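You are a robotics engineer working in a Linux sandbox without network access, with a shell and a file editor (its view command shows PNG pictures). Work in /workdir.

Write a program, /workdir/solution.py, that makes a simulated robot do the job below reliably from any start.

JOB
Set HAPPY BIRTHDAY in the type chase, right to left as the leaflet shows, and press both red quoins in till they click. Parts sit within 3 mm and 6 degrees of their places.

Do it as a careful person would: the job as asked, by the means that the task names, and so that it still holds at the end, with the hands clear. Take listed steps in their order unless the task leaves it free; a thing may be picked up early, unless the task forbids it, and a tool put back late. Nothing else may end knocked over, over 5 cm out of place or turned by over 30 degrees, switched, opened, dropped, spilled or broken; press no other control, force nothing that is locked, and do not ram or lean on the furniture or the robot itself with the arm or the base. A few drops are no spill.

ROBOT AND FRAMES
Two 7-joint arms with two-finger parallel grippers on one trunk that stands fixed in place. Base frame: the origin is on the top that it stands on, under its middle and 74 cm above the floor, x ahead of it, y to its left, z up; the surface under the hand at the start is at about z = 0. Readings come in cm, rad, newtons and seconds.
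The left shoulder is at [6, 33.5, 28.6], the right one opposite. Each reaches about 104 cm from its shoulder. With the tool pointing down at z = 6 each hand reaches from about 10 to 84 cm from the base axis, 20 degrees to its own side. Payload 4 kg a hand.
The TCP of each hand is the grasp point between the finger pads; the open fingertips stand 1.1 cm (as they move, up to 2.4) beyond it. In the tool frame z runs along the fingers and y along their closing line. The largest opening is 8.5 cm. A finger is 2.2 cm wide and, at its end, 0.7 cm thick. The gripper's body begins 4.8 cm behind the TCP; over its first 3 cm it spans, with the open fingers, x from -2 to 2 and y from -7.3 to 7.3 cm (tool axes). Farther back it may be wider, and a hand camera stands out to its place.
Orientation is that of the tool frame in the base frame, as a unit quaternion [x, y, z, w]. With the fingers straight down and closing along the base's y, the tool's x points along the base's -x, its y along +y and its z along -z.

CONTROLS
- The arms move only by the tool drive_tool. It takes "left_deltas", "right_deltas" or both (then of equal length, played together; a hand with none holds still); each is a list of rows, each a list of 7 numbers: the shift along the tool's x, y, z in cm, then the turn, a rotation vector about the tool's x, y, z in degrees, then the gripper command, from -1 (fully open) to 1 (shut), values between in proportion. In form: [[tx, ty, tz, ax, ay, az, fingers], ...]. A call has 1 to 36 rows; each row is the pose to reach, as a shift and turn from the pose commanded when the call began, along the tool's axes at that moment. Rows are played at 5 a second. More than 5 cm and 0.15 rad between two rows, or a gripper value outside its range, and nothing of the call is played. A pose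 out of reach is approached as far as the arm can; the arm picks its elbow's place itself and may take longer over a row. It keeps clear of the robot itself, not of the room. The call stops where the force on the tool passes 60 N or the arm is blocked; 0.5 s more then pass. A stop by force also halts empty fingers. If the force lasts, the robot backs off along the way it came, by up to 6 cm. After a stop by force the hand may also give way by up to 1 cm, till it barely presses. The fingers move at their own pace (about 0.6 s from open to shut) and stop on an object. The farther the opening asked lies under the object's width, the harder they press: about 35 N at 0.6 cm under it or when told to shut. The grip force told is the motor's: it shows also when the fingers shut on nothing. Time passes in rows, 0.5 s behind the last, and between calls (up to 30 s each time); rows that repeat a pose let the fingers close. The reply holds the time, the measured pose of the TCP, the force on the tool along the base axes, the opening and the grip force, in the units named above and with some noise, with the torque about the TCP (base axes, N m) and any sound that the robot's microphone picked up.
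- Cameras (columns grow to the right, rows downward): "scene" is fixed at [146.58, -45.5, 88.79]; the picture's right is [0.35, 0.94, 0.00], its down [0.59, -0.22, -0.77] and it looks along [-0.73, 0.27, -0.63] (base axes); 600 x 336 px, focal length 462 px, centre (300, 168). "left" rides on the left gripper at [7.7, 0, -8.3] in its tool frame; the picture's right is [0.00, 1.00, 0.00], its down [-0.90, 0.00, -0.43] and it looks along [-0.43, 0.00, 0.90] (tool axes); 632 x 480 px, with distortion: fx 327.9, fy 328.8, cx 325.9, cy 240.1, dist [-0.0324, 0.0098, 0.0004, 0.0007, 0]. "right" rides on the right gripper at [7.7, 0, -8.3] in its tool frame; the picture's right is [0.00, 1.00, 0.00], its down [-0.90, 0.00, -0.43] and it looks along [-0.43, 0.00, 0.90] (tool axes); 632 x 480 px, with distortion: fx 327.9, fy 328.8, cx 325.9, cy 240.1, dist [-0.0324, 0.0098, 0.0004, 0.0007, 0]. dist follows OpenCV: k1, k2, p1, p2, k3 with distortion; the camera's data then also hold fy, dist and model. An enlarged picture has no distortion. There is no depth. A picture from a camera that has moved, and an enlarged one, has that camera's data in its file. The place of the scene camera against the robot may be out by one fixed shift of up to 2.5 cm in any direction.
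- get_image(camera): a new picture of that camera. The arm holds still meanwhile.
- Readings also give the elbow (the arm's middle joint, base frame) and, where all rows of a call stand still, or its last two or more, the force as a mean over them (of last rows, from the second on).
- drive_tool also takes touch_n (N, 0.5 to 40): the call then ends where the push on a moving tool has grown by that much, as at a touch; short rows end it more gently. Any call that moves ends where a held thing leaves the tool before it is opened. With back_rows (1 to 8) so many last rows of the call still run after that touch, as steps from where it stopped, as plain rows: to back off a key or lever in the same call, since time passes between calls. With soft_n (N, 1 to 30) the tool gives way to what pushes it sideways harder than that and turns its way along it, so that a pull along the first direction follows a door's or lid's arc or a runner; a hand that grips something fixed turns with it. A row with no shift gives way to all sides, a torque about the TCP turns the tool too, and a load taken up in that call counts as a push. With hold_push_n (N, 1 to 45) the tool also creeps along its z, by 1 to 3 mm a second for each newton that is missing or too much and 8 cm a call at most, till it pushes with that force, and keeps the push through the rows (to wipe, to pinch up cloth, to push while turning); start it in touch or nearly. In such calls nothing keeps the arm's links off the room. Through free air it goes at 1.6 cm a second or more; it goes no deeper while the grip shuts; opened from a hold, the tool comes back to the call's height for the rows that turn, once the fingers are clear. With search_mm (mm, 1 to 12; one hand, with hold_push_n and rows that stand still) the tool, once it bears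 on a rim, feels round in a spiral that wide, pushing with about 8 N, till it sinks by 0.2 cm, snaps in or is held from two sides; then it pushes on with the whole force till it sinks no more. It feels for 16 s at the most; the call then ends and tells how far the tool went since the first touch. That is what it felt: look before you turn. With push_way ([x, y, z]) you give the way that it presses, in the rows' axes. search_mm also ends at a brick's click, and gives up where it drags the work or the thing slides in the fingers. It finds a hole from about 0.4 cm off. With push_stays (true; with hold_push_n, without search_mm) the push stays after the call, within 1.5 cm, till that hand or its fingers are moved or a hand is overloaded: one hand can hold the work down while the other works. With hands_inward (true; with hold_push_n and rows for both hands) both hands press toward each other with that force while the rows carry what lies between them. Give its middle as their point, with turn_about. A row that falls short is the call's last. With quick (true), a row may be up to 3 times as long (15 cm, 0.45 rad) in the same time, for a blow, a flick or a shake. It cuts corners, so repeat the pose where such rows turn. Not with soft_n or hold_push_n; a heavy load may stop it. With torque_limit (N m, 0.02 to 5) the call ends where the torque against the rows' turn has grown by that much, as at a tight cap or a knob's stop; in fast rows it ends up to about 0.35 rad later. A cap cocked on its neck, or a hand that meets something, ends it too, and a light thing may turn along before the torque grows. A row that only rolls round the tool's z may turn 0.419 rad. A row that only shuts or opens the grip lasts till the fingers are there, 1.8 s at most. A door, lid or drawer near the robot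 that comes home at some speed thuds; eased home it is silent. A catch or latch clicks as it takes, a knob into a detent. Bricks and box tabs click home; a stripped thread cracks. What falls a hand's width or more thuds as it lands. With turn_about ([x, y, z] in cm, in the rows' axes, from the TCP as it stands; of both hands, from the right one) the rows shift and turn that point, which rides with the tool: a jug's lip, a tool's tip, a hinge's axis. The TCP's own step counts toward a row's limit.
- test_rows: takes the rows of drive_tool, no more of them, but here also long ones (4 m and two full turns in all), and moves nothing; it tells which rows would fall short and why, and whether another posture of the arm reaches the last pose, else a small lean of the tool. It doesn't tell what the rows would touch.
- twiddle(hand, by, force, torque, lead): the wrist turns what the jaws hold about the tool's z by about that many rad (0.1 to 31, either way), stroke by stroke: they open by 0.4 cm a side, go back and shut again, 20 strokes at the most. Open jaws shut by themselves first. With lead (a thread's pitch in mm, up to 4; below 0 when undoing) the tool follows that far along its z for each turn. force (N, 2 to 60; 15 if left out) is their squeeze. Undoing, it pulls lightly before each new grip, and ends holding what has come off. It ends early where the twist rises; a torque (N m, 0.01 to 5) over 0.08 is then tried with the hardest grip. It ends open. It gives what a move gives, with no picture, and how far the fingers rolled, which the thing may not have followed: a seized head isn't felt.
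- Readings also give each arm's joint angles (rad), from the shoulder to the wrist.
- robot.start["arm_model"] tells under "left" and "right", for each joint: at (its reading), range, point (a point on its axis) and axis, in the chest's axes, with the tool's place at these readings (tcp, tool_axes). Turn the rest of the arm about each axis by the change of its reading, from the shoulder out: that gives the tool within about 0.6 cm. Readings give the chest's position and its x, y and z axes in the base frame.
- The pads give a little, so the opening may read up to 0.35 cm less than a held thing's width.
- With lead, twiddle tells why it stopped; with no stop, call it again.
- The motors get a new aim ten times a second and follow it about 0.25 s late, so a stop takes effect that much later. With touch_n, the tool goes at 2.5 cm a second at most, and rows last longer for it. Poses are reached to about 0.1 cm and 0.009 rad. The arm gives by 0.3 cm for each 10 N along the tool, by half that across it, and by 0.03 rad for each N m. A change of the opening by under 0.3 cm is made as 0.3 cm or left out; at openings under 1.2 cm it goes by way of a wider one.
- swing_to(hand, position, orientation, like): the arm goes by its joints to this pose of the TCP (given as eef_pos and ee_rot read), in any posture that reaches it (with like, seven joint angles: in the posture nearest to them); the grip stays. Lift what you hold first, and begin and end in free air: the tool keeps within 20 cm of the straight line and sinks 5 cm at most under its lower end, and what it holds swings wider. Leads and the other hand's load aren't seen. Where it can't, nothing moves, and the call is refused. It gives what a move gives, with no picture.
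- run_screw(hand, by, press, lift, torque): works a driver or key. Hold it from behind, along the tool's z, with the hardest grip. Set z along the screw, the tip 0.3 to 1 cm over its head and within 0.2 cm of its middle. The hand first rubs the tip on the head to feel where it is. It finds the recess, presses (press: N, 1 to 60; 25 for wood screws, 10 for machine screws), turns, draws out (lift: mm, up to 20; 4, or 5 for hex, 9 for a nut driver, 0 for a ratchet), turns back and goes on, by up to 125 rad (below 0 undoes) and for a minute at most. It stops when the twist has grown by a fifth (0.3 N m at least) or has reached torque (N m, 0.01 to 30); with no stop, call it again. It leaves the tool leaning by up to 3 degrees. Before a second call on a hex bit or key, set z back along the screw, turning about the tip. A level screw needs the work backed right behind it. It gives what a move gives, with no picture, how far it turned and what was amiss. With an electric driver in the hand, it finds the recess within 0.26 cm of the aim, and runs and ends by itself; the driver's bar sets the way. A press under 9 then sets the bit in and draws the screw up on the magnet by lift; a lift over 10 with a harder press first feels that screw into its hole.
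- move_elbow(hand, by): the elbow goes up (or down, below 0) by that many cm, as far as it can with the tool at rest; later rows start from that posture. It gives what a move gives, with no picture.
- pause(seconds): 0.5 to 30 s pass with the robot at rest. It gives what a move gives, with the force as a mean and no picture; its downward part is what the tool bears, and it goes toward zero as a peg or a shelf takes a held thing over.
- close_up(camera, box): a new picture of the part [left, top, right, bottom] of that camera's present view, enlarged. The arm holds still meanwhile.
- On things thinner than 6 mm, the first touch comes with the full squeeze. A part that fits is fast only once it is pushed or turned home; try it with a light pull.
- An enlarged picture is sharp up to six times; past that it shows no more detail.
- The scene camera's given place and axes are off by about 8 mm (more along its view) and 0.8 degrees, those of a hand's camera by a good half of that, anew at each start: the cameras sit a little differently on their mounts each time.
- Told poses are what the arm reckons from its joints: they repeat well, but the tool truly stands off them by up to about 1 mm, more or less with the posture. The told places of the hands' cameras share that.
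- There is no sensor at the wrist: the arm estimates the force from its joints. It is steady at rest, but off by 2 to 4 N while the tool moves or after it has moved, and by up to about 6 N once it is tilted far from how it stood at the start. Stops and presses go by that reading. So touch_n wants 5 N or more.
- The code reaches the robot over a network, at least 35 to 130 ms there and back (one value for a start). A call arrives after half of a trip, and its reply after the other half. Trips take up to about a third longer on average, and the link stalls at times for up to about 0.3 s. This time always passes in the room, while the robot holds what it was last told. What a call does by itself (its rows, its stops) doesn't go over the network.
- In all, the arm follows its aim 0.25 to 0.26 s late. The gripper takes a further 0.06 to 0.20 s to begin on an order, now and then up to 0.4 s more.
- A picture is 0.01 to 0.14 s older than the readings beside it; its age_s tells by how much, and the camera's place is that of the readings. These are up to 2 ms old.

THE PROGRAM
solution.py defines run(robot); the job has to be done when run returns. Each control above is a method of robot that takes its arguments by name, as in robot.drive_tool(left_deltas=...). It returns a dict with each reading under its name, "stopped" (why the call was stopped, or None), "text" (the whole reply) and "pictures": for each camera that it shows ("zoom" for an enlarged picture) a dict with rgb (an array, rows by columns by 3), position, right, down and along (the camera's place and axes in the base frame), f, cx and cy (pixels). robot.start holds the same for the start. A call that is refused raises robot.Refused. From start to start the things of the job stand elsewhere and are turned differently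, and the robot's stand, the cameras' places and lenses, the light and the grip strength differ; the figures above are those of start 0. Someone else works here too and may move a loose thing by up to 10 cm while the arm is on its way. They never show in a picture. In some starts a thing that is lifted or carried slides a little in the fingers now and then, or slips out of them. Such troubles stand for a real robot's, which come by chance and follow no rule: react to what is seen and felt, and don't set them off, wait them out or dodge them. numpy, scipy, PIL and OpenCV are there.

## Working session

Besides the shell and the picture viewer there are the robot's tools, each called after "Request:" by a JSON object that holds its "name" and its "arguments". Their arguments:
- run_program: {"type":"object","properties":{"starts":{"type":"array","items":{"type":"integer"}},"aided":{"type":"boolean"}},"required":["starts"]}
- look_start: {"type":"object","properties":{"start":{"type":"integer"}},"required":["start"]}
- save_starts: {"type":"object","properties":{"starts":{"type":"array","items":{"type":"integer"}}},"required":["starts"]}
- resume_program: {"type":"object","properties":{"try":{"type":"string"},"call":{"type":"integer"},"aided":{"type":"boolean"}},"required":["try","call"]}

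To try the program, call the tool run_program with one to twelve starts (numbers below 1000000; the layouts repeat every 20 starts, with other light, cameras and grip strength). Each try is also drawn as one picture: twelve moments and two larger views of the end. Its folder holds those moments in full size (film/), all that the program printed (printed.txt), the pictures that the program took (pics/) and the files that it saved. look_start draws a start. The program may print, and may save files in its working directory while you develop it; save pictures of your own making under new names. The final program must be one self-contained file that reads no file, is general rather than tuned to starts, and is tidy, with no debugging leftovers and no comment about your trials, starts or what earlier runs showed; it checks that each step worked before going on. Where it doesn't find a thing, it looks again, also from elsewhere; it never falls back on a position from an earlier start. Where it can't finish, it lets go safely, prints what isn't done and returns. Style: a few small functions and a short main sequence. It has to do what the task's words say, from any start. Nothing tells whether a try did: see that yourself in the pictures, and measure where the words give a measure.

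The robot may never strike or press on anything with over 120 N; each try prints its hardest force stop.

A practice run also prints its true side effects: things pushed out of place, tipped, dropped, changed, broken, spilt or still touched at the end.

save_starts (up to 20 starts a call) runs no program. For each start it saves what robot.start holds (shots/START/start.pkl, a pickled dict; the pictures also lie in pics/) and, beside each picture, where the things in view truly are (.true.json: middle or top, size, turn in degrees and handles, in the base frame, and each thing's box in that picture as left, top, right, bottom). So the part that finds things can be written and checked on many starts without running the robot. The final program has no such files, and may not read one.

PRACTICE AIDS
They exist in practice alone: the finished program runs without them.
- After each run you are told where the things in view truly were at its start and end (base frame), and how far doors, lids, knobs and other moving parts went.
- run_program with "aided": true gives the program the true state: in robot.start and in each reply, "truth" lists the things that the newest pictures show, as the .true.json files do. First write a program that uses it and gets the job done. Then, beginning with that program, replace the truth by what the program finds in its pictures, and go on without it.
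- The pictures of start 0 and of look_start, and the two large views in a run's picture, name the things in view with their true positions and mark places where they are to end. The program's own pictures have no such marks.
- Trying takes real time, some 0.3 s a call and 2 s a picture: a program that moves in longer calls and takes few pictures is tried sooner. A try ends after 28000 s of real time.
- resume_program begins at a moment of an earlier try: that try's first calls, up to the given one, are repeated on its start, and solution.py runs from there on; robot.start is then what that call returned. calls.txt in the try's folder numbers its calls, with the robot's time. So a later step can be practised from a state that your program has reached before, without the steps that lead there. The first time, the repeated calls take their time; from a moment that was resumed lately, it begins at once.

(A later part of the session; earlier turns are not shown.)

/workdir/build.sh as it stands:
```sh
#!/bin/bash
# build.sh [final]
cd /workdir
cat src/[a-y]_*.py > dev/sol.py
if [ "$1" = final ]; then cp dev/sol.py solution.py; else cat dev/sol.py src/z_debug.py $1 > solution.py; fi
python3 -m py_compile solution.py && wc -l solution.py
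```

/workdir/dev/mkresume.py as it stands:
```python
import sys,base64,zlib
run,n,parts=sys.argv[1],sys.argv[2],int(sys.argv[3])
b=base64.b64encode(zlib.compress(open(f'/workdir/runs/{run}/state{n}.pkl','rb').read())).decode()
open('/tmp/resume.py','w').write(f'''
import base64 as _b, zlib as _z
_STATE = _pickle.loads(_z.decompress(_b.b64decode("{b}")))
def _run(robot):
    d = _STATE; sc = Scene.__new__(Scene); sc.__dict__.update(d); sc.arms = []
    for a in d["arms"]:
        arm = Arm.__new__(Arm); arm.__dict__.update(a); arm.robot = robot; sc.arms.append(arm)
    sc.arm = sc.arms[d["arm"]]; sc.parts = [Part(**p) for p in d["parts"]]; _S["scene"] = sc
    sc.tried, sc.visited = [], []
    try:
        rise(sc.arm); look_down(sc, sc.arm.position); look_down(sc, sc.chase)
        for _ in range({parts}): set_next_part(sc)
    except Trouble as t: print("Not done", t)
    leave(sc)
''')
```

```bash
cd /workdir && dev/lg 028_start149 all | cut -c1-230 | head -330
```

```text
[   1 1043.2   556]     drive r [59.2  -8.79  9.2 ] at [0.07 0.03 0.08] F [1.6 1.2 2.1] gap 4.75  
[   1 1043.2   556] > aim_camera  [59.27 -8.76  9.28] 26
[   2 1045.3   557]     swing r [54.04 -8.76 17.01] err [0.   0.02 0.03] q [ 0.55  0.53  0.01  1.65  0.18  0.75 -0.66] gap 4.75 F [ 0.2 -0.1  2.4]
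[   3 1046.5   558]     drive r [54.04 -8.76 17.01] at [-0.04  0.01 -0.02] F [0.6 0.2 1.9] gap 8.51  
[   5 1046.5   559] < read_block T[ 41.71 -15.44 -89.82]b0.0m1.00 
[   5 1046.5   559] < measure_chase True [55.04 -6.01] 0.00 
[   5 1046.5   559]   verify H[59.74 -3.22  0.17]b0.8m0.17 [ 0.02 -0.01  0.  ]
[   5 1046.5   559]   verify A[57.8  -3.16 -0.28]b0.8m0.12 [-0.    0.04 -0.  ]
[   5 1046.5   559]   verify P[55.95 -3.17  0.43]b0.8m0.13 [-0.02  0.04  0.01]
[   5 1046.5   559]   verify P[54.3  -3.18  0.71]b0.8m0.14 [-0.    0.03  0.01]
[   5 1046.5   559]   verify Y[52.49 -3.26 -0.74]b0.8m0.09 [ 0.02 -0.06 -0.01]
[   5 1046.5   559]   verify B[62.24 -8.78  0.31]b0.8m0.13 [-0.02  0.03  0.01]
[   5 1046.5   560] < look_down None[59.19 -8.81  0.  ]b1.8m1.00 None[64.45 -2.64 33.69]b1.8m1.00[3.28 2.17] None[ 41.83 -15.11   0.  ]b0.0m1.00[2.8 2.8] None[70.29 -9.11 60.95]b0.0m1.00[2.33 2.74] None[59.19 -8.81  0.  
[   5 1046.5   560] > aim_camera  [55.04 -6.01  0.  ] 26
[   6 1048.9   561]     swing r [49.81 -6.01 17.01] err [-0.06 -0.    0.02] q [ 0.67  0.48  0.03  1.73  0.22  0.72 -0.79] gap 8.51 F [0.3 0.  1.2]
[   8 1048.9   562] < read_block I[ 41.72 -14.76  97.1 ]b0.0m1.00 
[   8 1048.9   562] < measure_chase True [55.03 -5.99] -0.01 
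[   8 1048.9   562]   verify H[59.75 -3.18  0.08]b0.8m0.09 [0.04 0.   0.  ]
[   8 1048.9   562]   verify A[57.8  -3.14  0.13]b0.8m0.08 [0.01 0.05 0.  ]
[   8 1048.9   562]   verify P[55.95 -3.14  1.14]b0.8m0.11 [-0.    0.04  0.02]
[   8 1048.9   562]   verify P[54.3  -3.13  0.7 ]b0.8m0.15 [0.02 0.05 0.01]
[   8 1048.9   562]   verify Y[52.49 -3.25 -0.69]b0.8m0.09 [ 0.03 -0.06 -0.01]
[   8 1048.9   562]   verify B[62.23 -8.77  0.66]b0.8m0.11 [-0.01  0.02  0.01]
[   8 1048.9   563] < look_down None None[64.45 -2.64 33.69]b1.8m1.00[3.28 2.17] None[70.29 -9.11 60.95]b0.0m1.00[2.33 2.74] None[59.2  -8.79 -0.01]b1.8m1.00[2.08 3.6 ] None[ 41.88 -14.92   6.34]b0.0m1.00[2.59 1.29] TRUE
[   8 1048.9   563] > seek 
[   8 1048.9   563] > aim_camera  [59.2  -8.79 -0.  ] 26
[   9 1051.3   564]     swing r [53.97 -8.79 17.01] err [ 0.01 -0.05  0.  ] q [ 0.55  0.52  0.02  1.66  0.19  0.74 -0.67] gap 8.51 F [0.6 0.4 1.9]
[  11 1051.3   565] < read_block T[ 41.69 -15.43 -89.71]b0.0m1.00 
[  11 1051.3   565] < measure_chase True [55.03 -5.97] -0.03 
[  11 1051.3   565]   verify H[59.73 -3.19  0.29]b0.8m0.17 [ 0.02 -0.01  0.01]
[  11 1051.3   565]   verify A[57.79 -3.13 -0.5 ]b0.8m0.11 [-0.    0.05 -0.01]
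[  11 1051.3   565]   verify P[55.94 -3.15  0.29]b0.8m0.13 [-0.02  0.03  0.01]
[  11 1051.3   565]   verify P[54.28 -3.15  0.65]b0.8m0.15 [-0.01  0.02  0.01]
[  11 1051.3   565]   verify Y[52.48 -3.24 -0.64]b0.8m0.09 [ 0.02 -0.07 -0.01]
[  11 1051.3   565]   verify B[62.22 -8.75  0.71]b0.8m0.11 [-0.02  0.03  0.01]
[  11 1051.3   566] < look_down None[59.2  -8.78 -0.03]b1.8m1.00 None[64.45 -2.64 33.69]b1.8m1.00[3.28 2.17] None[ 41.78 -15.19   0.  ]b0.0m1.00[2.8 2.8] None[70.26 -9.08 60.25]b0.0m1.00[2.32 2.75] None[59.2  -8.78 -0.03
[  11 1051.3   566] > recover  None[59.2  -8.78 -0.03]b1.8m1.00
[  11 1051.3   566] > take_stray  None[59.2  -8.78 -0.03]b1.8m1.00
[  12 1055.0   568]     swing r [59.2  -8.78  9.15] err [-0.   -0.   -0.01] q [ 0.42  0.85  0.    1.26  0.    1.03 -0.42] gap 8.51 F [1.5 0.7 0.9]
[  13 1056.0   568]     drive r [59.2  -8.78  9.15] at [-0.   -0.   -0.02] F [1.6 0.6 1.2] gap 5.85  
[  13 1056.0   568] < hover_over (G(right tw180 ln0 sh0.00 pl1.2 fetch) None[59.2  -8.78 -0.03]b0.8m1.00) 
[  13 1056.0   568] > take  G(right tw180 ln0 sh0.00 pl1.2 fetch) None[59.2  -8.78 -0.03]b0.8m1.00
[  14 1057.0   569]     drive r [59.2  -8.78  9.15] at [-0.   -0.   -0.03] F [1.5 0.8 1. ] gap 4.83  
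[  15 1058.0   569]     drive r [59.2  -8.78  6.35] at [-0.    0.01  0.05] F [1.  0.8 1.8] gap 4.83  
[  16 1059.8   570]     drive r [59.2  -8.78  4.35] at [0.04 0.02 0.  ] F [1.1 0.  2.5] gap 4.83  t7
[  17 1061.2   571]     drive r [59.2  -8.78  4.35] at [ 0.02  0.01 -0.03] F [1.1 0.  2.6] gap 0.0  
[  18 1062.4   572]     drive r [59.2  -8.78  4.35] at [ 0.02  0.01 -0.03] F [ 1.  -0.1  2.4] gap 4.83  
[  18 1062.4   572] TROUBLE the part couldn't be gripped and lifted [59.22 -8.77  4.32]
[  19 1063.6   572]     drive r [59.2  -8.78  9.2 ] at [-0.03 -0.    0.04] F [1.1 1.  1.4] gap 4.83  
[  19 1063.6   572] > aim_camera  [59.22 -8.77  4.32] 26
[  20 1065.7   573]     swing r [53.99 -8.77 17.01] err [-0.01 -0.02  0.08] q [ 0.55  0.52  0.02  1.66  0.19  0.75 -0.67] gap 4.83 F [0.6 0.3 0.8]
[  21 1066.8   574]     drive r [53.99 -8.77 17.01] at [-0.01 -0.02  0.04] F [0.8 0.1 1. ] gap 8.51  
[  23 1066.8   575] < read_block T[ 41.71 -15.41 -89.98]b0.0m1.00 
[  23 1066.8   575] < measure_chase True [55.05 -5.99] -0.02 
[  23 1066.8   575]   verify H[59.74 -3.21  0.42]b0.8m0.16 [ 0.02 -0.01  0.01]
[  23 1066.8   575]   verify A[57.8  -3.17 -0.08]b0.8m0.12 [-0.    0.02 -0.  ]
[  23 1066.8   575]   verify P[55.95 -3.16  0.26]b0.8m0.12 [-0.02  0.03  0.  ]
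[  23 1066.8   575]   verify P[54.3  -3.17  0.16]b0.8m0.16 [-0.01  0.02  0.  ]
[  23 1066.8   575]   verify Y[52.51 -3.26 -0.41]b0.8m0.09 [ 0.02 -0.07 -0.01]
[  23 1066.8   575]   verify B[62.23 -8.76  0.86]b0.8m0.13 [-0.03  0.03  0.02]
[  23 1066.8   575] < look_down None[59.22 -8.79 -0.02]b1.8m1.00 None[64.45 -2.64 33.69]b1.8m1.00[3.28 2.17] None[ 41.77 -15.21   0.  ]b0.0m1.00[2.8 2.8] None[70.28 -9.1  60.95]b0.0m1.00[2.33 2.7 ] None[59.22 -8.79 -0.02
[  23 1066.8   575] > aim_camera  [55.03 -5.97 -0.  ] 26
[  24 1069.2   576]     swing r [49.8  -5.97 17.01] err [0.01 0.04 0.03] q [ 0.67  0.49  0.03  1.72  0.21  0.73 -0.79] gap 8.51 F [0.6 0.  1.8]
[  26 1069.2   578] < read_block H[ 41.69 -14.75 -84.37]b0.0m0.41 
[  26 1069.2   578] < measure_chase True [55.   -6.01] 0.01 
[  26 1069.2   578]   verify H[59.71 -3.22  0.04]b0.8m0.09 [ 0.03 -0.01  0.  ]
[  26 1069.2   578]   verify A[57.77 -3.19  0.18]b0.8m0.09 [0.   0.02 0.  ]
[  26 1069.2   578]   verify P[55.93 -3.18  2.45]b0.8m0.11 [-0.01  0.03  0.04]
[  26 1069.2   578]   verify P[54.28 -3.16  0.41]b0.8m0.15 [0.02 0.05 0.01]
[  26 1069.2   578]   verify Y[52.46 -3.28 -0.93]b0.8m0.10 [ 0.02 -0.07 -0.02]
[  26 1069.2   578]   verify B[62.2  -8.78  0.88]b0.8m0.09 [-0.02  0.03  0.02]
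[  26 1069.2   578] < look_down None None[64.45 -2.64 33.69]b1.8m1.00[3.28 2.17] None[70.28 -9.1  60.95]b0.0m1.00[2.33 2.7 ] None[59.19 -8.81  0.01]b1.8m1.00[2.08 3.6 ] None[ 41.87 -14.9    4.76]b0.0m1.00[2.55 1.21] TRUE
[  26 1069.2   578] > seek 
[  26 1069.2   578] > aim_camera  [64.45 -2.64  0.59] 26
[  27 1072.2   579]     swing r [59.22 -2.64 17.01] err [-0.02 -0.   -0.04] q [ 0.6   0.68  0.02  1.36  0.17  0.89 -0.69] gap 8.51 F [1.1 0.5 4.1]
[  29 1072.2   581] < read_block Y[  69.99   -9.03 -118.38]b0.0m1.00 
[  30 1072.2   582] < read_block T[ 41.5  -15.09 119.53]b0.0m1.00 
[  30 1072.2   582] < measure_chase True [55.07 -5.97] 0.02 
[  30 1072.2   582]   verify H[59.78 -3.18  0.14]b0.8m0.14 [ 0.04 -0.01  0.  ]
[  30 1072.2   582]   verify A[57.81 -3.15  0.04]b0.8m0.11 [-0.01  0.02  0.  ]
[  30 1072.2   582]   verify P[55.97 -3.13  0.97]b0.8m0.12 [-0.02  0.04  0.02]
[  30 1072.2   582]   verify B[62.25 -8.73  0.35]b0.8m0.12 [-0.03  0.03  0.01]
[  30 1072.2   582] < look_down None None[ 41.17 -15.12   0.  ]b0.0m1.00[2.8 2.8] None[70.23 -9.23 60.26]b0.0m1.00[2.38 2.68] None[59.29 -8.77  0.02]b1.8m1.00[2.16 3.6 ] TRUE []
[  30 1072.2   582] > seek 
[  30 1072.2   582] > aim_camera  [59.29 -8.77  0.  ] 26
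[  31 1075.6   583]     swing r [54.06 -8.77 17.01] err [-0.02 -0.01 -0.01] q [ 0.56  0.53  0.02  1.66  0.18  0.74 -0.67] gap 8.51 F [-0.3 -0.4  2.1]
[  33 1075.6   585] < read_block T[ 41.71 -15.43 -89.26]b0.0m1.00 
[  33 1075.6   585] < measure_chase True [55.04 -5.98] 0.01 
[  33 1075.6   585]   verify H[59.74 -3.2   0.38]b0.8m0.16 [ 0.02 -0.02  0.01]
[  33 1075.6   585]   verify A[57.8  -3.16  0.2 ]b0.8m0.12 [0.   0.02 0.  ]
[  33 1075.6   585]   verify P[55.95 -3.15  0.36]b0.8m0.12 [-0.02  0.03  0.01]
[  33 1075.6   585]   verify P[54.29 -3.15  0.33]b0.8m0.15 [0.   0.02 0.01]
[  33 1075.6   585]   verify Y[52.5  -3.25 -0.46]b0.8m0.09 [ 0.03 -0.07 -0.01]
[  33 1075.6   585]   verify B[62.23 -8.75  0.74]b0.8m0.12 [-0.02  0.03  0.01]
[  33 1075.6   585] < look_down None[59.21 -8.78  0.01]b1.8m1.00 None[ 41.71 -15.33   0.  ]b0.0m1.00[2.8 2.8] None[70.29 -9.09 60.26]b0.0m1.00[2.31 2.76] None[59.21 -8.78  0.01]b1.8m1.00[2.08 3.6 ] TRUE [('b block', [62.
[  33 1075.6   585] > recover  None[59.21 -8.78  0.01]b1.8m1.00
[  33 1075.6   585] > fish_out  None[59.21 -8.78  0.01]b1.8m1.00
[  34 1080.4   587]     swing r [59.21 -9.68  9.53] err [ 0.03  0.02 -0.01] q [ 0.06  0.86 -0.01  1.53 -0.9   0.94 -1.01] gap 8.51 F [0.8 1.7 0.5]
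[  35 1081.8   588]     drive r [59.21 -9.68  9.53] at [ 0.01 -0.    0.02] F [ 1.2  2.6 -0.5] gap 2.17  
[  35 1081.8   588] < hover_over (G(right tw90 ln-40 sh0.00 pl0.9 fetch) None[59.21 -8.78  0.01]b1.8m1.00) 
[  36 1083.0   588]     drive r [59.21 -9.68  9.53] at [-0.   -0.    0.02] F [ 1.1  2.6 -0.4] gap 0.0  
[  37 1088.6   592]     drive r [59.21 -9.68  3.73] at [0.03 0.02 0.56] F [0.7 2.5 0.2] gap 0.0 TOUCH t6
[  38 1089.4   593]     drive r [59.21 -9.68  4.14] at [0.04 0.04 0.14] F [0.6 2.5 2. ] gap 0.0  
[  39 1091.4   594]     drive r [57.83 -9.68  4.14] at [ 0.15 -0.06  0.14] F [3.6 2.6 4.6] gap 0.0  t15
[  40 1092.6   595]     drive r [57.83 -9.68  9.2 ] at [-0.03  0.01  0.01] F [ 1.4  3.6 -0.4] gap 0.0  
[  40 1092.6   595] > seek 
[  40 1092.6   595] > aim_camera  [70.29 -9.09  1.05] 26
[  41 1096.6   598]     swing r [65.05 -9.09 17.01] err [-0.02  0.    0.03] q [ 0.45  0.72  0.01  1.28  0.13  0.91 -0.5 ] gap 0.0 F [ 0.5 -0.4  1.3]
[  42 1098.0   599]     drive r [65.05 -9.09 17.01] at [-0.03 -0.01 -0.01] F [ 0.3 -0.3  1.4] gap 8.51  
[  44 1098.0   600] < read_block Y[  70.08   -9.11 -120.1 ]b0.0m1.00 
[  44 1098.0   600] < read_block E[ 72.31 -11.83   1.91]b0.0m0.04 
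[  44 1098.0   600] < look_down None[70.08 -9.11 60.25]b0.0m1.00 None[ 41.71 -15.33   0.  ]b0.0m1.00[2.8 2.8] None[70.08 -9.11 60.25]b0.0m1.00[2.31 2.56] None[58.33 -8.78  0.01]b1.8m1.00[2.32 3.6 ] TRUE [('r block', [70.
[  44 1098.0   600] > seek 
[  44 1098.0   600] > aim_camera  [58.33 -8.78  0.  ] 26
[  45 1101.2   602]     swing r [53.09 -8.78 17.01] err [0.02 0.01 0.02] q [ 0.56  0.51  0.02  1.69  0.2   0.73 -0.68] gap 8.51 F [0.5 1.  1.3]
[  47 1101.2   603] < read_block T[ 41.69 -15.47 -89.53]b0.0m1.00 
[  47 1101.2   603] < measure_chase True [55.   -6.02] -0.05 
[  47 1101.2   603]   verify H[59.7  -3.21  0.37]b0.8m0.11 [0.02 0.01 0.01]
[  47 1101.2   603]   verify A[57.77 -3.2   0.11]b0.8m0.11 [0.01 0.02 0.  ]
[  47 1101.2   603]   verify P[55.92 -3.2   0.47]b0.8m0.15 [-0.01  0.02  0.01]
[  47 1101.2   603]   verify P[54.26 -3.19  0.16]b0.8m0.18 [0.   0.02 0.  ]
[  47 1101.2   603]   verify Y[52.45 -3.29 -0.8 ]b0.8m0.13 [ 0.02 -0.07 -0.01]
[  47 1101.2   603]   verify B[62.19 -8.79  0.38]b0.8m0.10 [-0.02  0.03  0.01]
[  47 1101.2   603] < look_down None[58.21 -8.82 -0.05]b1.8m1.00 None[ 41.78 -15.23   0.  ]b0.0m1.00[2.8 2.8] None[69.5  -8.97 90.  ]b0.0m1.00[2.48 1.68] None[58.21 -8.82 -0.05]b1.8m1.00[2.16 3.6 ] TRUE [('b block', [62.
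[  47 1101.2   603] > recover  None[58.21 -8.82 -0.05]b1.8m1.00
[  47 1101.2   603] > take_stray  None[58.21 -8.82 -0.05]b1.8m1.00
[  48 1104.7   605]     swing r [58.21 -8.82  9.15] err [ 0.01  0.   -0.02] q [ 0.43  0.83  0.    1.31  0.    1.   -0.44] gap 8.51 F [0.6 0.9 2.6]
[  49 1105.7   606]     drive r [58.21 -8.82  9.15] at [ 0.01 -0.04  0.07] F [1.2 0.6 2.2] gap 5.85  
[  49 1105.7   606] < hover_over (G(right tw180 ln0 sh0.00 pl1.2 fetch) None[58.21 -8.82 -0.05]b0.8m1.00) 
[  49 1105.7   606] > take  G(right tw180 ln0 sh0.00 pl1.2 fetch) None[58.21 -8.82 -0.05]b0.8m1.00
[  50 1106.7   606]     drive r [58.21 -8.82  9.15] at [ 0.01 -0.04  0.06] F [1.4 0.6 2.3] gap 4.83  
[  51 1107.7   607]     drive r [58.21 -8.82  6.35] at [0.   0.03 0.06] F [1.  0.2 1.5] gap 4.83  
[  52 1109.2   607]     drive r [58.21 -8.82  4.35] at [0.   0.02 0.03] F [0.3 0.2 2. ] gap 4.83  t7
[  53 1110.5   608]     drive r [58.21 -8.82  4.35] at [-0.01  0.02  0.  ] F [0.2 0.1 1.6] gap 0.0  
[  54 1112.0   609]     drive r [58.21 -8.82  4.35] at [-0.01  0.02 -0.01] F [0.3 0.3 1.7] gap 4.83  
[  54 1112.0   609] TROUBLE the part couldn't be gripped and lifted [58.2  -8.8   4.34]
[  55 1113.3   610]     drive r [58.21 -8.82  9.2 ] at [-0.03 -0.01  0.02] F [0.4 0.3 1.4] gap 4.83  
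[  55 1113.3   610] > aim_camera  [58.2  -8.8   4.34] 26
[  56 1115.3   611]     swing r [52.97 -8.8  17.01] err [-0.07 -0.07 -0.01] q [ 0.56  0.51  0.    1.7   0.21  0.73 -0.69] gap 4.83 F [ 0.5 -0.6  2.1]
[  57 1116.5   611]     drive r [52.97 -8.8  17.01] at [-0.06 -0.05  0.01] F [ 0.8 -0.8  2.2] gap 8.51  
[  59 1116.5   613] < read_block T[ 41.71 -15.42 -89.82]b0.0m1.00 
[  59 1116.5   613] < measure_chase True [55.04 -5.98] -0.03 
[  59 1116.5   613]   verify H[59.75 -3.18  0.4 ]b0.8m0.10 [0.03 0.   0.01]
[  59 1116.5   613]   verify A[57.81 -3.15 -0.02]b0.8m0.11 [0.   0.03 0.  ]
[  59 1116.5   613]   verify P[55.96 -3.15  0.05]b0.8m0.15 [-0.01  0.03  0.  ]
[  59 1116.5   613]   verify P[54.32 -3.11  2.28]b0.8m0.16 [0.02 0.07 0.04]
[  59 1116.5   613]   verify Y[52.49 -3.25 -1.24]b0.8m0.12 [ 0.01 -0.07 -0.02]
[  59 1116.5   613]   verify B[62.23 -8.75  0.34]b0.8m0.12 [-0.03  0.03  0.01]
[  59 1116.5   613] < look_down None[58.28 -8.78 -0.03]b1.8m1.00 None[ 41.7  -15.25   0.  ]b0.0m1.00[2.8 2.8] None[69.42 -8.87  0.  ]b0.0m1.00[1.6 2.4] None[58.28 -8.78 -0.03]b1.8m1.00[2.08 3.6 ] TRUE [('i block', [58.1,
[  59 1116.5   613] > aim_camera  [55.   -6.02 -0.  ] 26
[  60 1118.8   614]     swing r [49.77 -6.02 17.01] err [-0.01 -0.02 -0.01] q [ 0.66  0.48  0.02  1.73  0.23  0.72 -0.8 ] gap 8.51 F [ 1.4 -0.6  1.7]
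[  62 1118.8   615] < read_block I[ 41.72 -14.8   96.76]b0.0m1.00 
[  62 1118.8   615] < measure_chase True [55.01 -6.01] -0.01 
[  62 1118.8   615]   verify H[59.72 -3.21  0.49]b0.8m0.10 [ 0.04 -0.    0.01]
[  62 1118.8   615]   verify A[57.78 -3.18  0.37]b0.8m0.09 [0.01 0.03 0.01]
[  62 1118.8   615]   verify P[55.93 -3.16  0.94]b0.8m0.11 [-0.01  0.04  0.02]
[  62 1118.8   615]   verify P[54.29 -3.16  0.65]b0.8m0.16 [0.02 0.05 0.01]
[  62 1118.8   615]   verify Y[52.47 -3.27 -0.87]b0.8m0.10 [ 0.02 -0.06 -0.01]
[  62 1118.8   615]   verify B[62.21 -8.78  0.83]b0.8m0.10 [-0.02  0.03  0.01]
[  62 1118.8   616] < look_down None None[69.42 -8.87  0.  ]b0.0m1.00[1.6 2.4] None[58.2  -8.81 -0.01]b1.8m1.00[2.08 3.6 ] None[ 41.84 -14.93   6.58]b0.0m1.00[2.61 1.32] TRUE [('p block', [54.3, -3.2, 2.0], 0.0, 0), ('p 
[  62 1118.8   616] > seek 
[  62 1118.8   616] > aim_camera  [58.2  -8.81 -0.  ] 26
[  63 1121.2   617]     swing r [52.97 -8.81 17.01] err [ 0.    0.01 -0.05] q [ 0.56  0.51  0.    1.69  0.2   0.73 -0.69] gap 8.51 F [ 0.1 -0.7  1.4]
< truncated lines 164-169 >
...8m0.17 [0.   0.07 0.01]
[  65 1121.2   618]   verify Y[52.5  -3.26 -0.98]b0.8m0.12 [ 0.01 -0.07 -0.02]
[  65 1121.2   618]   verify B[62.24 -8.76  0.25]b0.8m0.12 [-0.03  0.03  0.01]
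[  65 1121.2   619] < look_down None[58.24 -8.79 -0.04]b1.8m1.00 None[ 41.88 -15.09   0.  ]b0.0m1.00[2.8 2.8] None[69.46 -8.87 90.  ]b0.0m1.00[2.4  1.52] None[58.24 -8.79 -0.04]b1.8m1.00[2.16 3.6 ] TRUE [('i block', [58.
[  65 1121.2   619] > recover  None[58.24 -8.79 -0.04]b1.8m1.00
[  65 1121.2   619] > fish_out  None[58.24 -8.79 -0.04]b1.8m1.00
[  66 1126.1   621]     swing r [58.24 -9.69  9.53] err [-0.05 -0.02 -0.04] q [ 0.05  0.84 -0.02  1.57 -0.93  0.92 -0.98] gap 8.51 F [ 0.   2.1 -1.2]
[  67 1127.3   621]     drive r [58.24 -9.69  9.53] at [-0.05 -0.02 -0.03] F [ 0.2  2.4 -1.1] gap 4.37  
[  67 1127.3   621] < hover_over (G(right tw90 ln-40 sh0.00 pl0.9 fetch) None[58.24 -8.79 -0.04]b1.8m1.00) 
[  67 1127.3   621] > take  G(right tw90 ln-40 sh0.00 pl0.9 fetch) None[58.24 -8.79 -0.04]b0.8m1.00
[  68 1128.3   622]     drive r [58.24 -9.69  9.53] at [-0.05 -0.03 -0.03] F [ 0.   2.2 -1.3] gap 3.04  
[  69 1129.3   622]     drive r [58.24 -9.69  5.73] at [ 0.02  0.03 -0.07] F [0.4 1.1 0.3] gap 3.04  
[  70 1131.1   623]     drive r [58.24 -9.69  3.73] at [ 0.    0.03 -0.  ] F [1.5 2.8 0.4] gap 3.04  t7
[  71 1132.1   624]     drive r [58.24 -9.69  3.73] at [ 0.    0.03 -0.01] F [1.4 2.8 0.4] gap 2.32  
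[  72 1133.9   625]     drive r [58.24 -9.66  5.22] at [-0.04 -0.01  0.02] F [1.  2.  0.3] gap 2.32  t30
[  73 1134.9   626]     drive r [58.24 -9.69  8.53] at [ 0.    0.02 -0.05] F [ 1.8  4.1 -0.8] gap 2.32  
[  73 1134.9   626] > put_down 
[  74 1137.4   628]     swing r [ 47.7  -21.06   7.73] err [-0.   -0.05  0.03] q [-0.01  0.96 -0.    1.36 -0.41  1.42 -0.47] gap 2.32 F [ 1.8  2.6 -0.9]
[  75 1138.2   629]     drive r [ 47.7  -21.06   5.93] at [ 0.03 -0.05 -0.  ] F [ 0.5  2.2 -0.5] gap 2.32  
[  76 1140.9   631]     drive r [ 47.7  -21.06   1.93] at [-0.   -0.02  1.01] F [1.4 2.5 1.9] gap 2.32 TOUCH t6
[  77 1141.9   632]     drive r [ 47.7  -21.06   2.94] at [-0.   -0.03 -0.01] F [1.3 2.6 1.4] gap 3.72  
[  78 1143.1   632]     drive r [ 47.7  -21.06   7.73] at [-0.02 -0.03  0.09] F [ 1.7  2.9 -1.1] gap 3.72  
[  78 1143.1   632] > seek 
[  78 1143.1   632] > aim_camera  [ 41.88 -15.09   0.  ] 26
[  79 1146.7   634]     swing r [ 36.65 -15.09  17.01] err [-0.02  0.03 -0.05] q [ 0.68  0.18  0.01  2.22  0.3   0.56 -0.9 ] gap 3.72 F [0.  0.3 3. ]
[  80 1147.9   635]     drive r [ 36.65 -15.09  17.01] at [-0.    0.02 -0.07] F [0.4 0.2 2.5] gap 8.51  
[  82 1147.9   636] < read_block Y[ 41.76 -15.32 -89.33]b0.0m1.00 
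[  83 1147.9   637] < read_block Y[  46.86  -20.24 -127.7 ]b0.0m1.00 
[  83 1147.9   637] < look_down None[ 41.77 -15.33   0.  ]b0.0m1.00 None[69.46 -8.87 90.  ]b0.0m1.00[2.4  1.52] None[ 47.08 -20.45  52.12]b0.0m1.00[2.22 2.53] None[ 41.77 -15.33   0.  ]b0.0m1.00[2.32 2.08] TRUE [('y bloc
[  83 1147.9   637] > seek 
[  83 1147.9   637] > aim_camera  [ 41.77 -15.33  -0.  ] 26
[  84 1150.3   638]     swing r [ 36.54 -15.33  17.01] err [-0.01  0.02  0.  ] q [ 0.67  0.17  0.01  2.22  0.3   0.56 -0.9 ] gap 8.51 F [ 0.9 -0.2  2.5]
[  86 1150.3   640] < read_block Y[ 41.75 -15.31 -89.23]b0.0m1.00 
[  87 1150.3   641] < read_block Y[  46.85  -20.25 -127.76]b0.0m1.00 
[  87 1150.3   641] < look_down None[ 41.78 -15.31  90.  ]b0.0m1.00 None[69.46 -8.87 90.  ]b0.0m1.00[2.4  1.52] None[ 47.07 -20.46  52.12]b0.0m1.00[2.24 2.53] None[ 41.78 -15.31  90.  ]b0.0m1.00[2.08 2.24] TRUE [('y bloc
[  87 1150.3   641] > recover  None[ 41.78 -15.31  90.  ]b0.0m1.00
[  87 1150.3   641] > aim_camera  [ 41.78 -15.31   1.57] 22
[  88 1156.7   643]     swing r [ 41.78 -11.46  13.52] err [ 0.   -0.01 -0.03] q [ 0.75  0.67 -0.04  1.6   0.36  1.22  0.61] gap 8.51 F [ 1.7 -0.5  2.7]
[  89 1156.7   644] > aim_camera  [ 41.78 -15.31   1.57] 22
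[  90 1160.2   645]     swing r [ 37.93 -15.31  13.52] err [ 0.04  0.01 -0.01] q [ 0.73  0.27 -0.03  2.39  1.15  0.35  1.3 ] gap 8.51 F [ 0.5 -0.9  1.2]
[  91 1160.2   646] > aim_camera  [ 41.78 -15.31   1.57] 22
[  92 1167.8   649]     swing r [ 41.78 -19.17  13.52] err [ 0.   -0.   -0.04] q [ 0.02  0.43  0.02  2.09 -0.7   0.75 -1.03] gap 8.51 F [1.3 0.9 0.2]
[  93 1167.8   650] > aim_camera  [ 41.78 -15.31   1.57] 22
[  94 1170.9   651]     swing r [ 45.63 -15.31  13.52] err [-0.04  0.02 -0.01] q [ 0.32  0.78 -0.01  1.37 -0.13  1.42 -0.27] gap 8.51 F [1.5 0.9 0.8]
[  95 1170.9   652] < darkest_on_side 0.58250135 tw 0 2r-b 0.58 r-b 0.19 ratio 0.74
[  95 1170.9   652] < darkest_on_side 0.2536283 tw 90 2r-b 0.25 r-b 0.05 ratio 0.41
[  95 1170.9   652] < darkest_on_side 1.1446425 tw 180 2r-b 1.14 r-b 0.34 ratio 0.77
[  95 1170.9   652] < darkest_on_side 1.0806066 tw 270 2r-b 1.08 r-b 0.33 ratio 0.74
[  95 1170.9   652] > take_stray  None[ 41.78 -15.31  90.  ]b0.0m1.00 (G(right tw90 ln60 sh0.67 pl1.2 fetch) G(right tw270 ln-30 sh-0.67 pl1.2 fetch) G(left tw90 ln60 sh0.67 pl1.2 fetch) G(left tw270 ln-30 sh-0.67 pl1.2 
[  96 1180.0   655]     swing r [ 38. -28.  44.] err [ 0.04  0.03 -0.05] q [ 0.07  0.03 -0.08  1.41  0.    1.7   2.58] gap 8.51 F [ 0.9 -0.3  1.2]
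[  97 1184.5   657]     swing l [ 40.37 -15.31   7.53] err [-0.01  0.03 -0.05] q [ 1.19  0.81 -0.02  1.58  0.82  0.71  1.32] gap 3.34 F [-0.5  0.2 -0.4]
[  98 1185.5   658]     drive l [ 40.37 -15.31   7.53] at [-0.04  0.02 -0.04] F [-0.5 -0.1 -0.3] gap 4.29  
[  98 1185.5   658] < hover_over (G(left tw270 ln-30 sh-0.67 pl1.2 fetch) None[ 41.78 -15.31  90.  ]b-0.4m1.00) 
[  98 1185.5   658] > take  G(left tw270 ln-30 sh-0.67 pl1.2 fetch) None[ 41.78 -15.31  90.  ]b-0.4m1.00
[  99 1186.5   658]     drive l [ 40.37 -15.31   7.53] at [-0.04  0.02 -0.05] F [-0.4  0.1  0. ] gap 3.27  
[ 100 1187.5   659]     drive l [ 40.37 -15.31   4.73] at [-0.02 -0.04  0.  ] F [-0.9 -0.7  0. ] gap 3.27  
[ 101 1189.3   660]     drive l [ 40.37 -15.31   2.73] at [ 0.02  0.04 -0.02] F [-0.4 -1.2 -0.3] gap 3.27  t7
[ 102 1190.5   660]     drive l [ 40.37 -15.31   2.73] at [0.02 0.03 0.01] F [-0.4 -1.   0. ] gap 1.98  
[ 103 1191.7   661]     drive l [ 40.37 -15.31   7.53] at [0.04 0.04 0.02] F [ 0.2  0.1 -1.6] gap 1.98  
[ 103 1191.7   661] > put_down 
[ 104 1194.8   664]     swing l [33.27  2.45 11.16] err [0.05 0.02 0.05] q [ 0.82  0.76 -0.06  1.49  0.06  1.3   1.96] gap 1.98 F [ 1.5 -1.6  0.2]
[ 105 1197.9   666]     swing l [29.9  -5.33  7.32] err [-0.04 -0.02 -0.06] q [ 0.49  1.09 -0.06  1.41 -0.72  1.45  2.62] gap 1.98 F [-0.1  3.8  2.9]
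[ 106 1198.7   667]     drive l [29.9  -5.33  5.52] at [0.05 0.   0.02] F [-0.2  3.2  3.3] gap 1.98  
[ 107 1201.5   669]     drive l [29.9  -5.33  1.52] at [-0.03  0.    0.89] F [0.7 3.4 3.9] gap 1.98 TOUCH t6
[ 108 1202.5   670]     drive l [29.9  -5.33  2.41] at [-0.04  0.   -0.01] F [0.8 3.2 3.3] gap 3.46  
[ 109 1203.7   670]     drive l [29.9  -5.33  7.32] at [0.03 0.02 0.03] F [1.1 2.3 2.1] gap 3.46  
[ 109 1203.7   670] > seek 
[ 109 1203.7   670] > aim_camera  [29.5  -5.5  -4.31] 26
[ 110 1206.3   672]     swing l [34.73 -5.5  17.01] err [ 0.01 -0.01  0.01] q [ 0.83  0.65  0.04  1.42 -0.22  1.26  2.44] gap 3.46 F [ 0.4  1.3 -0.1]
[ 111 1207.5   673]     drive l [34.73 -5.5  17.01] at [ 0.01 -0.01  0.01] F [ 0.4  1.1 -0.1] gap 8.51  
[ 113 1207.5   674] < read_block Y[ 28.42  -6.05 112.57]b0.0m0.03 
[ 113 1207.5   674] < look_down None None[69.46 -8.87 90.  ]b0.0m1.00[2.4  1.52] None[ 47.07 -20.46  52.12]b0.0m1.00[2.24 2.53] TRUE [('y block', [28.4, -6.0, 1.2], 113.0, 0)]
[ 113 1207.5   674] > seek 
[ 113 1207.5   674] > aim_camera  [ 47.07 -20.46   0.91] 26
[ 114 1211.3   676]     swing l [38. 28. 44.] err [-0.02  0.   -0.01] q [ 0.18  0.03  0.04  1.41 -0.01  1.71  2.6 ] gap 8.51 F [ 0.1 -1.  -0.6]
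[ 115 1213.8   677]     swing r [ 49.69 -24.99  17.01] err [ 0.   -0.   -0.05] q [ 0.01  0.54 -0.02  1.63 -0.24  1.11  2.19] gap 8.51 F [1.2 0.7 0.9]
[ 117 1213.8   679] < read_block Y[  47.23  -20.49 -128.19]b0.0m1.00 
[ 117 1213.8   679] < look_down None[ 47.2  -20.5   52.12]b0.0m1.00 None[69.46 -8.87 90.  ]b0.0m1.00[2.4  1.52] None[ 47.2  -20.5   52.12]b0.0m1.00[2.25 2.48] TRUE [('i block', [47.1, -20.6, 0.5], -128.0, 90)]
[ 117 1213.8   679] > recover  None[ 47.2  -20.5   52.12]b0.0m1.00
[ 117 1213.8   679] > aim_camera  [ 47.2  -20.5    0.91] 22
[ 118 1220.6   682]     swing r [ 49.57 -17.46  13.52] err [0.   0.03 0.02] q [ 0.46  0.82 -0.    1.27  0.19  1.46  0.38] gap 8.51 F [ 1.3 -1.1  1.4]
[ 119 1220.6   682] > aim_camera  [ 47.2  -20.5    0.91] 22
[ 120 1223.8   684]     swing r [ 44.16 -18.14  13.52] err [-0.03  0.02  0.04] q [ 0.68  0.43 -0.03  2.09  0.78  0.68  1.15] gap 8.51 F [ 1.7 -1.9  3. ]
[ 121 1223.8   684] > aim_camera  [ 47.2  -20.5    0.91] 22
[ 122 1231.8   688]     swing r [ 44.84 -23.54  13.52] err [-0.06  0.02  0.02] q [-0.04  0.34  0.01  2.25 -0.96  0.46 -1.32] gap 8.51 F [1.1 0.4 1.2]
[ 123 1231.8   688] > aim_camera  [ 47.2  -20.5    0.91] 22
[ 124 1235.3   690]     swing r [ 50.24 -22.87  13.52] err [0.05 0.04 0.01] q [ 0.03  0.76  0.    1.41 -0.29  1.34 -0.57] gap 8.51 F [2.1 1.8 0.4]
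[ 125 1235.3   691] < darkest_on_side 1.0854651 tw 0 2r-b 1.09 r-b 0.32 ratio 0.56
[ 125 1235.3   691] < darkest_on_side 0.7073196 tw 90 2r-b 0.71 r-b 0.24 ratio 0.41
[ 125 1235.3   691] < darkest_on_side 0.59760636 tw 180 2r-b 0.60 r-b 0.18 ratio 0.31
[ 125 1235.3   691] < darkest_on_side 1.3763777 tw 270 2r-b 1.38 r-b 0.42 ratio 0.70
[ 125 1235.3   691] > take_stray  None[ 47.2  -20.5   52.12]b0.0m1.00 (G(right tw180 ln60 sh0.67 pl1.2 fetch) G(right tw360 ln-30 sh-0.67 pl1.2 fetch) G(left tw180 ln60 sh0.67 pl1.2 fetch) G(left tw360 ln-30 sh-0.67 pl1.
[ 126 1240.7   693]     swing r [ 58.31 -27.44   9.49] err [ 0.06  0.   -0.02] q [ 0.23  0.62 -0.02  1.85  0.61  0.47  0.98] gap 8.51 F [ 0.3 -2.   2.7]
[ 127 1246.0   696]     swing r [ 46.34 -21.61   7.53] err [-0.01 -0.02 -0.04] q [-0.04  0.55 -0.01  2.3   1.49 -0.41  2.53] gap 8.51 F [ 0.4  0.8 -0.2]
[ 128 1247.2   696]     drive r [ 46.34 -21.61   7.53] at [ 0.   -0.02 -0.05] F [ 0.4  0.6 -0.2] gap 4.71  
[ 128 1247.2   696] < hover_over (G(right tw360 ln-30 sh-0.67 pl1.2 fetch) None[ 47.2  -20.5   52.12]b-0.4m1.00) 
[ 128 1247.2   696] > take  G(right tw360 ln-30 sh-0.67 pl1.2 fetch) None[ 47.2  -20.5   52.12]b-0.4m1.00
[ 129 1248.2   697]     drive r [ 46.34 -21.61   7.53] at [ 0.   -0.02 -0.05] F [ 0.2  0.6 -0.2] gap 3.72  
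[ 130 1249.2   697]     drive r [ 46.34 -21.61   4.73] at [-0.06 -0.01 -0.01] F [0.6 1.1 1.7] gap 3.72  
[ 131 1251.0   698]     drive r [ 46.34 -21.61   2.73] at [0.   0.   0.01] F [1.  1.7 1. ] gap 3.72  t7
[ 132 1252.4   699]     drive r [ 46.34 -21.61   2.73] at [0.02 0.   0.02] F [1.1 1.7 1.1] gap 2.39  
[ 133 1253.6   700]     drive r [ 46.34 -21.61   7.53] at [ 0.01 -0.09  0.07] F [1.2 0.4 1.2] gap 2.39  
[ 133 1253.6   700] > put_down 
[ 134 1253.6   709]   REFUSED swing_to right [ 64.3  -35.31  13.62] it found no way there; nothing moved
[ 134 1253.6   709]     swing r [ 46.34 -21.61   7.53] err [ 0.01 -0.09  0.07] q [-0.06  0.55 -0.04  2.3   1.49 -0.39  2.53] gap 2.39 F [1.2 0.4 1.2]
[ 135 1268.3   718]     swing r [ 62.06 -30.25  12.86] err [-0.01  0.05  0.  ] q [ 0.32  0.64  0.01  1.81  1.    0.61 -0.09] gap 2.39 F [ 0.  -3.1  1.5]
[ 136 1276.8   725]     swing r [ 44.61 -22.58   7.32] err [ 0.03 -0.07 -0.02] q [ 0.68  1.12  0.02  1.32  0.53  1.63 -2.73] gap 2.39 F [ 1.6 -2.5  1.4]
[ 137 1277.6   726]     drive r [ 44.61 -22.58   5.52] at [ 0.01  0.01 -0.03] F [ 1.5 -3.7  1.9] gap 2.39  
[ 138 1280.4   728]     drive r [ 44.61 -22.58   1.52] at [-0.03 -0.03  0.87] F [ 1.3 -4.5  3.2] gap 2.39 TOUCH t6
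[ 139 1281.4   729]     drive r [ 44.61 -22.58   2.39] at [-0.03 -0.03 -0.  ] F [ 1.5 -4.5  2.9] gap 3.76  
[ 140 1282.6   729]     drive r [ 44.61 -22.58   7.32] at [-0.03 -0.02  0.02] F [ 1.2 -4.   2.1] gap 3.76  
[ 140 1282.6   729] > seek 
[ 140 1282.6   729] > aim_camera  [ 44.5  -23.    -4.97] 26
[ 141 1285.1   731]     swing r [ 47.12 -18.47  17.01] err [0.   0.01 0.02] q [ 0.47  0.59  0.04  1.54  0.14  1.23 -2.58] gap 3.76 F [ 2.4 -0.4  1.1]
[ 142 1286.3   731]     drive r [ 47.12 -18.47  17.01] at [0.01 0.03 0.01] F [ 2.2 -0.1  0.5] gap 8.47  
[ 144 1286.3   733] < read_block I[ 44.14 -24.66  75.2 ]b0.0m0.03 
[ 145 1286.3   734] < read_block I[70.01 -8.89 57.42]b0.0m1.00 
[ 145 1286.3   734] < look_down None None[70.67 -8.95  0.  ]b0.0m1.00[2.8 2.8] TRUE [('i block', [44.1, -24.7, 1.2], 75.0, 0)]
[ 145 1286.3   734] > bring  I
[ 146 1290.3   735]     swing r [ 43.94 -25.38   8.35] err [-0.02 -0.03  0.03] q [ 0.22  0.52  0.03  2.02 -0.02  0.6  -2.  ] gap 8.47 F [0.6 0.6 0.8]
[ 147 1291.5   736]     drive r [ 43.94 -25.38   8.35] at [-0.01 -0.01  0.04] F [0.7 0.7 0.8] gap 4.6  
[ 147 1291.5   736] < hover_over (G(right tw0 ln0 sh-0.75 pl1.1 direct) I[ 44.14 -24.66  75.2 ]b0.0m0.03) 
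[ 149 1291.5   737] < read_block I[  44.1   -24.7  -105.14]b0.0m0.04 
[ 150 1291.5   737] > take  G(right tw0 ln0 sh-0.75 pl1.1 direct) I[ 44.1  -24.7   74.86]b0.0m0.04
[ 151 1293.1   738]     drive r [ 43.94 -25.38   8.35] at [-0.01 -0.01  0.04] F [0.7 0.6 1. ] gap 3.5  
[ 152 1294.1   738]     drive r [ 43.91 -25.42   5.55] at [-0.06  0.03 -0.04] F [0.7 0.1 2.2] gap 3.5  
[ 153 1295.9   739]     drive r [ 43.91 -25.42   3.55] at [-0.02  0.03 -0.05] F [ 1.7 -1.3  2.4] gap 3.5  t7
[ 154 1297.1   740]     drive r [ 43.91 -25.42   3.55] at [-0.01  0.03 -0.04] F [ 1.9 -1.4  3.2] gap 2.39  
[ 155 1298.3   741]     drive r [ 43.91 -25.42   8.35] at [ 0.01 -0.    0.06] F [1.6 0.9 1.1] gap 2.39  
[ 155 1298.3   741] > set_part  G(right tw0 ln0 sh-0.75 pl1.1 direct)
[ 156 1312.6   752]     swing r [60.13 -8.79  9.15] err [-0.04 -0.05  0.01] q [ 0.4   0.87 -0.04  1.23  0.04  1.05  2.69] gap 2.39 F [1.3 0.8 1.6]
[ 157 1312.6   753] < measure_chase True [55.09 -5.95] -0.01 HELD I off [-0.04  0.04  0.03] yaw 0.0 tilt 0
[ 158 1313.7   754]     drive r [59.48 -8.85  6.05] at [0.03 0.01 0.04] F [ 1.9 -0.2  2. ] gap 2.39  
[ 159 1316.3   756]     drive r [59.48 -8.85  3.85] at [0.06 0.06 0.47] F [ 0.1 -0.5  2.5] gap 2.39 TOUCH t7
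[ 159 1316.3   756] < lower_into_slot 5.14 asked 5.14 sideways -0.07
[ 160 1317.1   756]     drive r [59.54 -8.79  4.47] at [-0.01 -0.01 -0.08] F [ 0.  -0.6  2.1] gap 2.39  
[ 161 1320.2   759]     drive r [61.48 -8.79  4.47] at [-1.28  0.   -0.04] F [-0.1 -1.3  0.1] gap 2.39 TOUCH t6
[ 162 1321.2   759]     drive r [60.2  -8.79  4.47] at [ 0.02  0.   -0.04] F [ 0.7 -1.   0.1] gap 3.34  
[ 163 1322.4   760]     drive r [60.2  -8.79  9.27] at [ 0.02 -0.03  0.06] F [1.7 0.4 0.9] gap 3.34  
[ 164 1322.4   760]   verify I[60.92 -8.7   0.28]b0.8m0.07 [-0.01  0.04  0.01]
[ 164 1322.4   760] < set_part None ends [-5.58  5.33]
[ 164 1322.4   760] > leave 
[ 165 1325.4   762]     swing r [ 38. -28.  44.] err [-0.03 -0.06 -0.01] q [ 0.14  0.03 -0.    1.41  0.    1.71  2.6 ] gap 3.34 F [ 1.9 -0.5  2.4]
[ 165 1325.4   762] END [6, 2]
```

View /workdir/runs/028_start149/film.png

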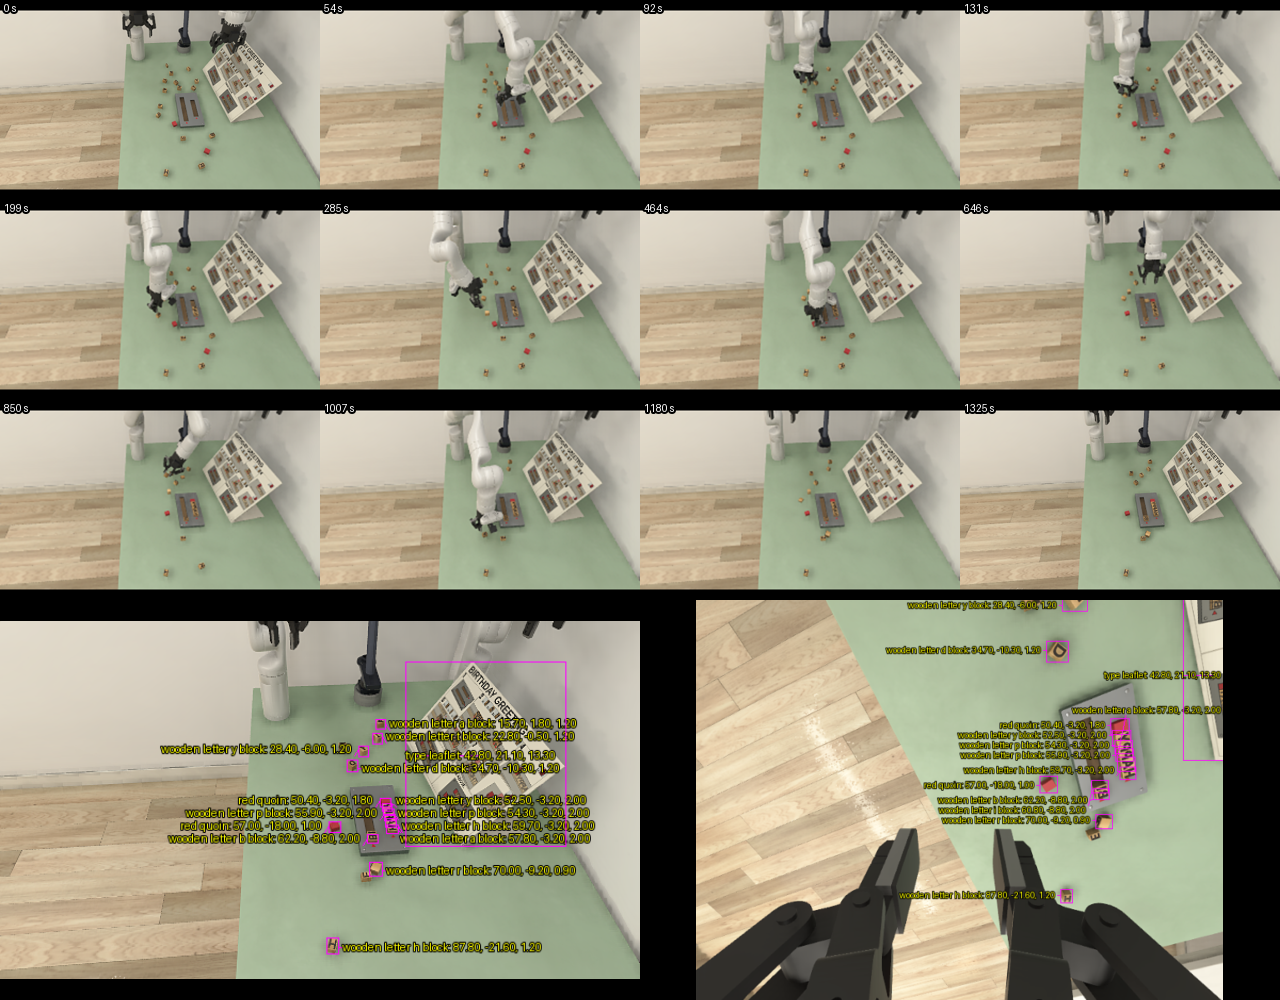

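```bash
cd /workdir && grep -n "TROUBLE" runs/027_start155/log.txt | head -12; python3 dev/mkresume.py 027_start155 760 1 && ./build.sh /tmp/resume.py; sed -n 750,762p runs/027_start155/calls.txt
```

```text
57:[  52   83.2    55] TROUBLE the part slipped out of the fingers (on purpose) [51.47 -3.64  9.08]
180:[ 150  213.6   147] TROUBLE the part slipped out of the fingers (on purpose) [51.74 -2.44  9.03]
362:[ 286  470.5   307] TROUBLE the part slipped out of the fingers (on purpose) [41.   -3.38  9.07]
465:[ 361  593.6   389] TROUBLE the part slipped out of the fingers (on purpose) [52.45 -2.92  9.11]
582:[ 447  706.5   467] TROUBLE the part slipped out of the fingers (on purpose) [45.34 -1.81  9.13]
740:[ 569  870.0   578] TROUBLE the part slipped out of the fingers (on purpose) [59.76 -8.58  9.12]
984:[ 738 1184.6   796] TROUBLE the part slipped out of the fingers (on purpose) [55.76 -6.74  9.15]
1036:[ 760 1207.0   816] TROUBLE the part couldn't be gripped and lifted [59.13 -8.94  4.36]
1087:[ 781 1229.9   836] TROUBLE the part couldn't be gripped and lifted [59.11 -8.96  4.35]
1136:[ 800 1253.5   855] TROUBLE the fingers met something on the way down [59.12 -8.92  4.95]
1184:[ 818 1276.7   873] TROUBLE the fingers met something on the way down [59.21 -8.89  4.95]
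1233:[ 837 1301.1   892] TROUBLE the part couldn't be gripped and lifted [58.49 -8.92  4.32]
1437 solution.py
750 1195.0 s swing_to
751 1195.1 s get_image
752 1195.3 s close_up
753 1195.8 s close_up
754 1199.4 s swing_to
755 1200.6 s drive_tool
756 1201.6 s drive_tool
757 1202.6 s drive_tool
758 1204.4 s drive_tool
759 1205.8 s drive_tool
760 1207.0 s drive_tool
761 1208.2 s drive_tool
762 1210.4 s swing_to
```

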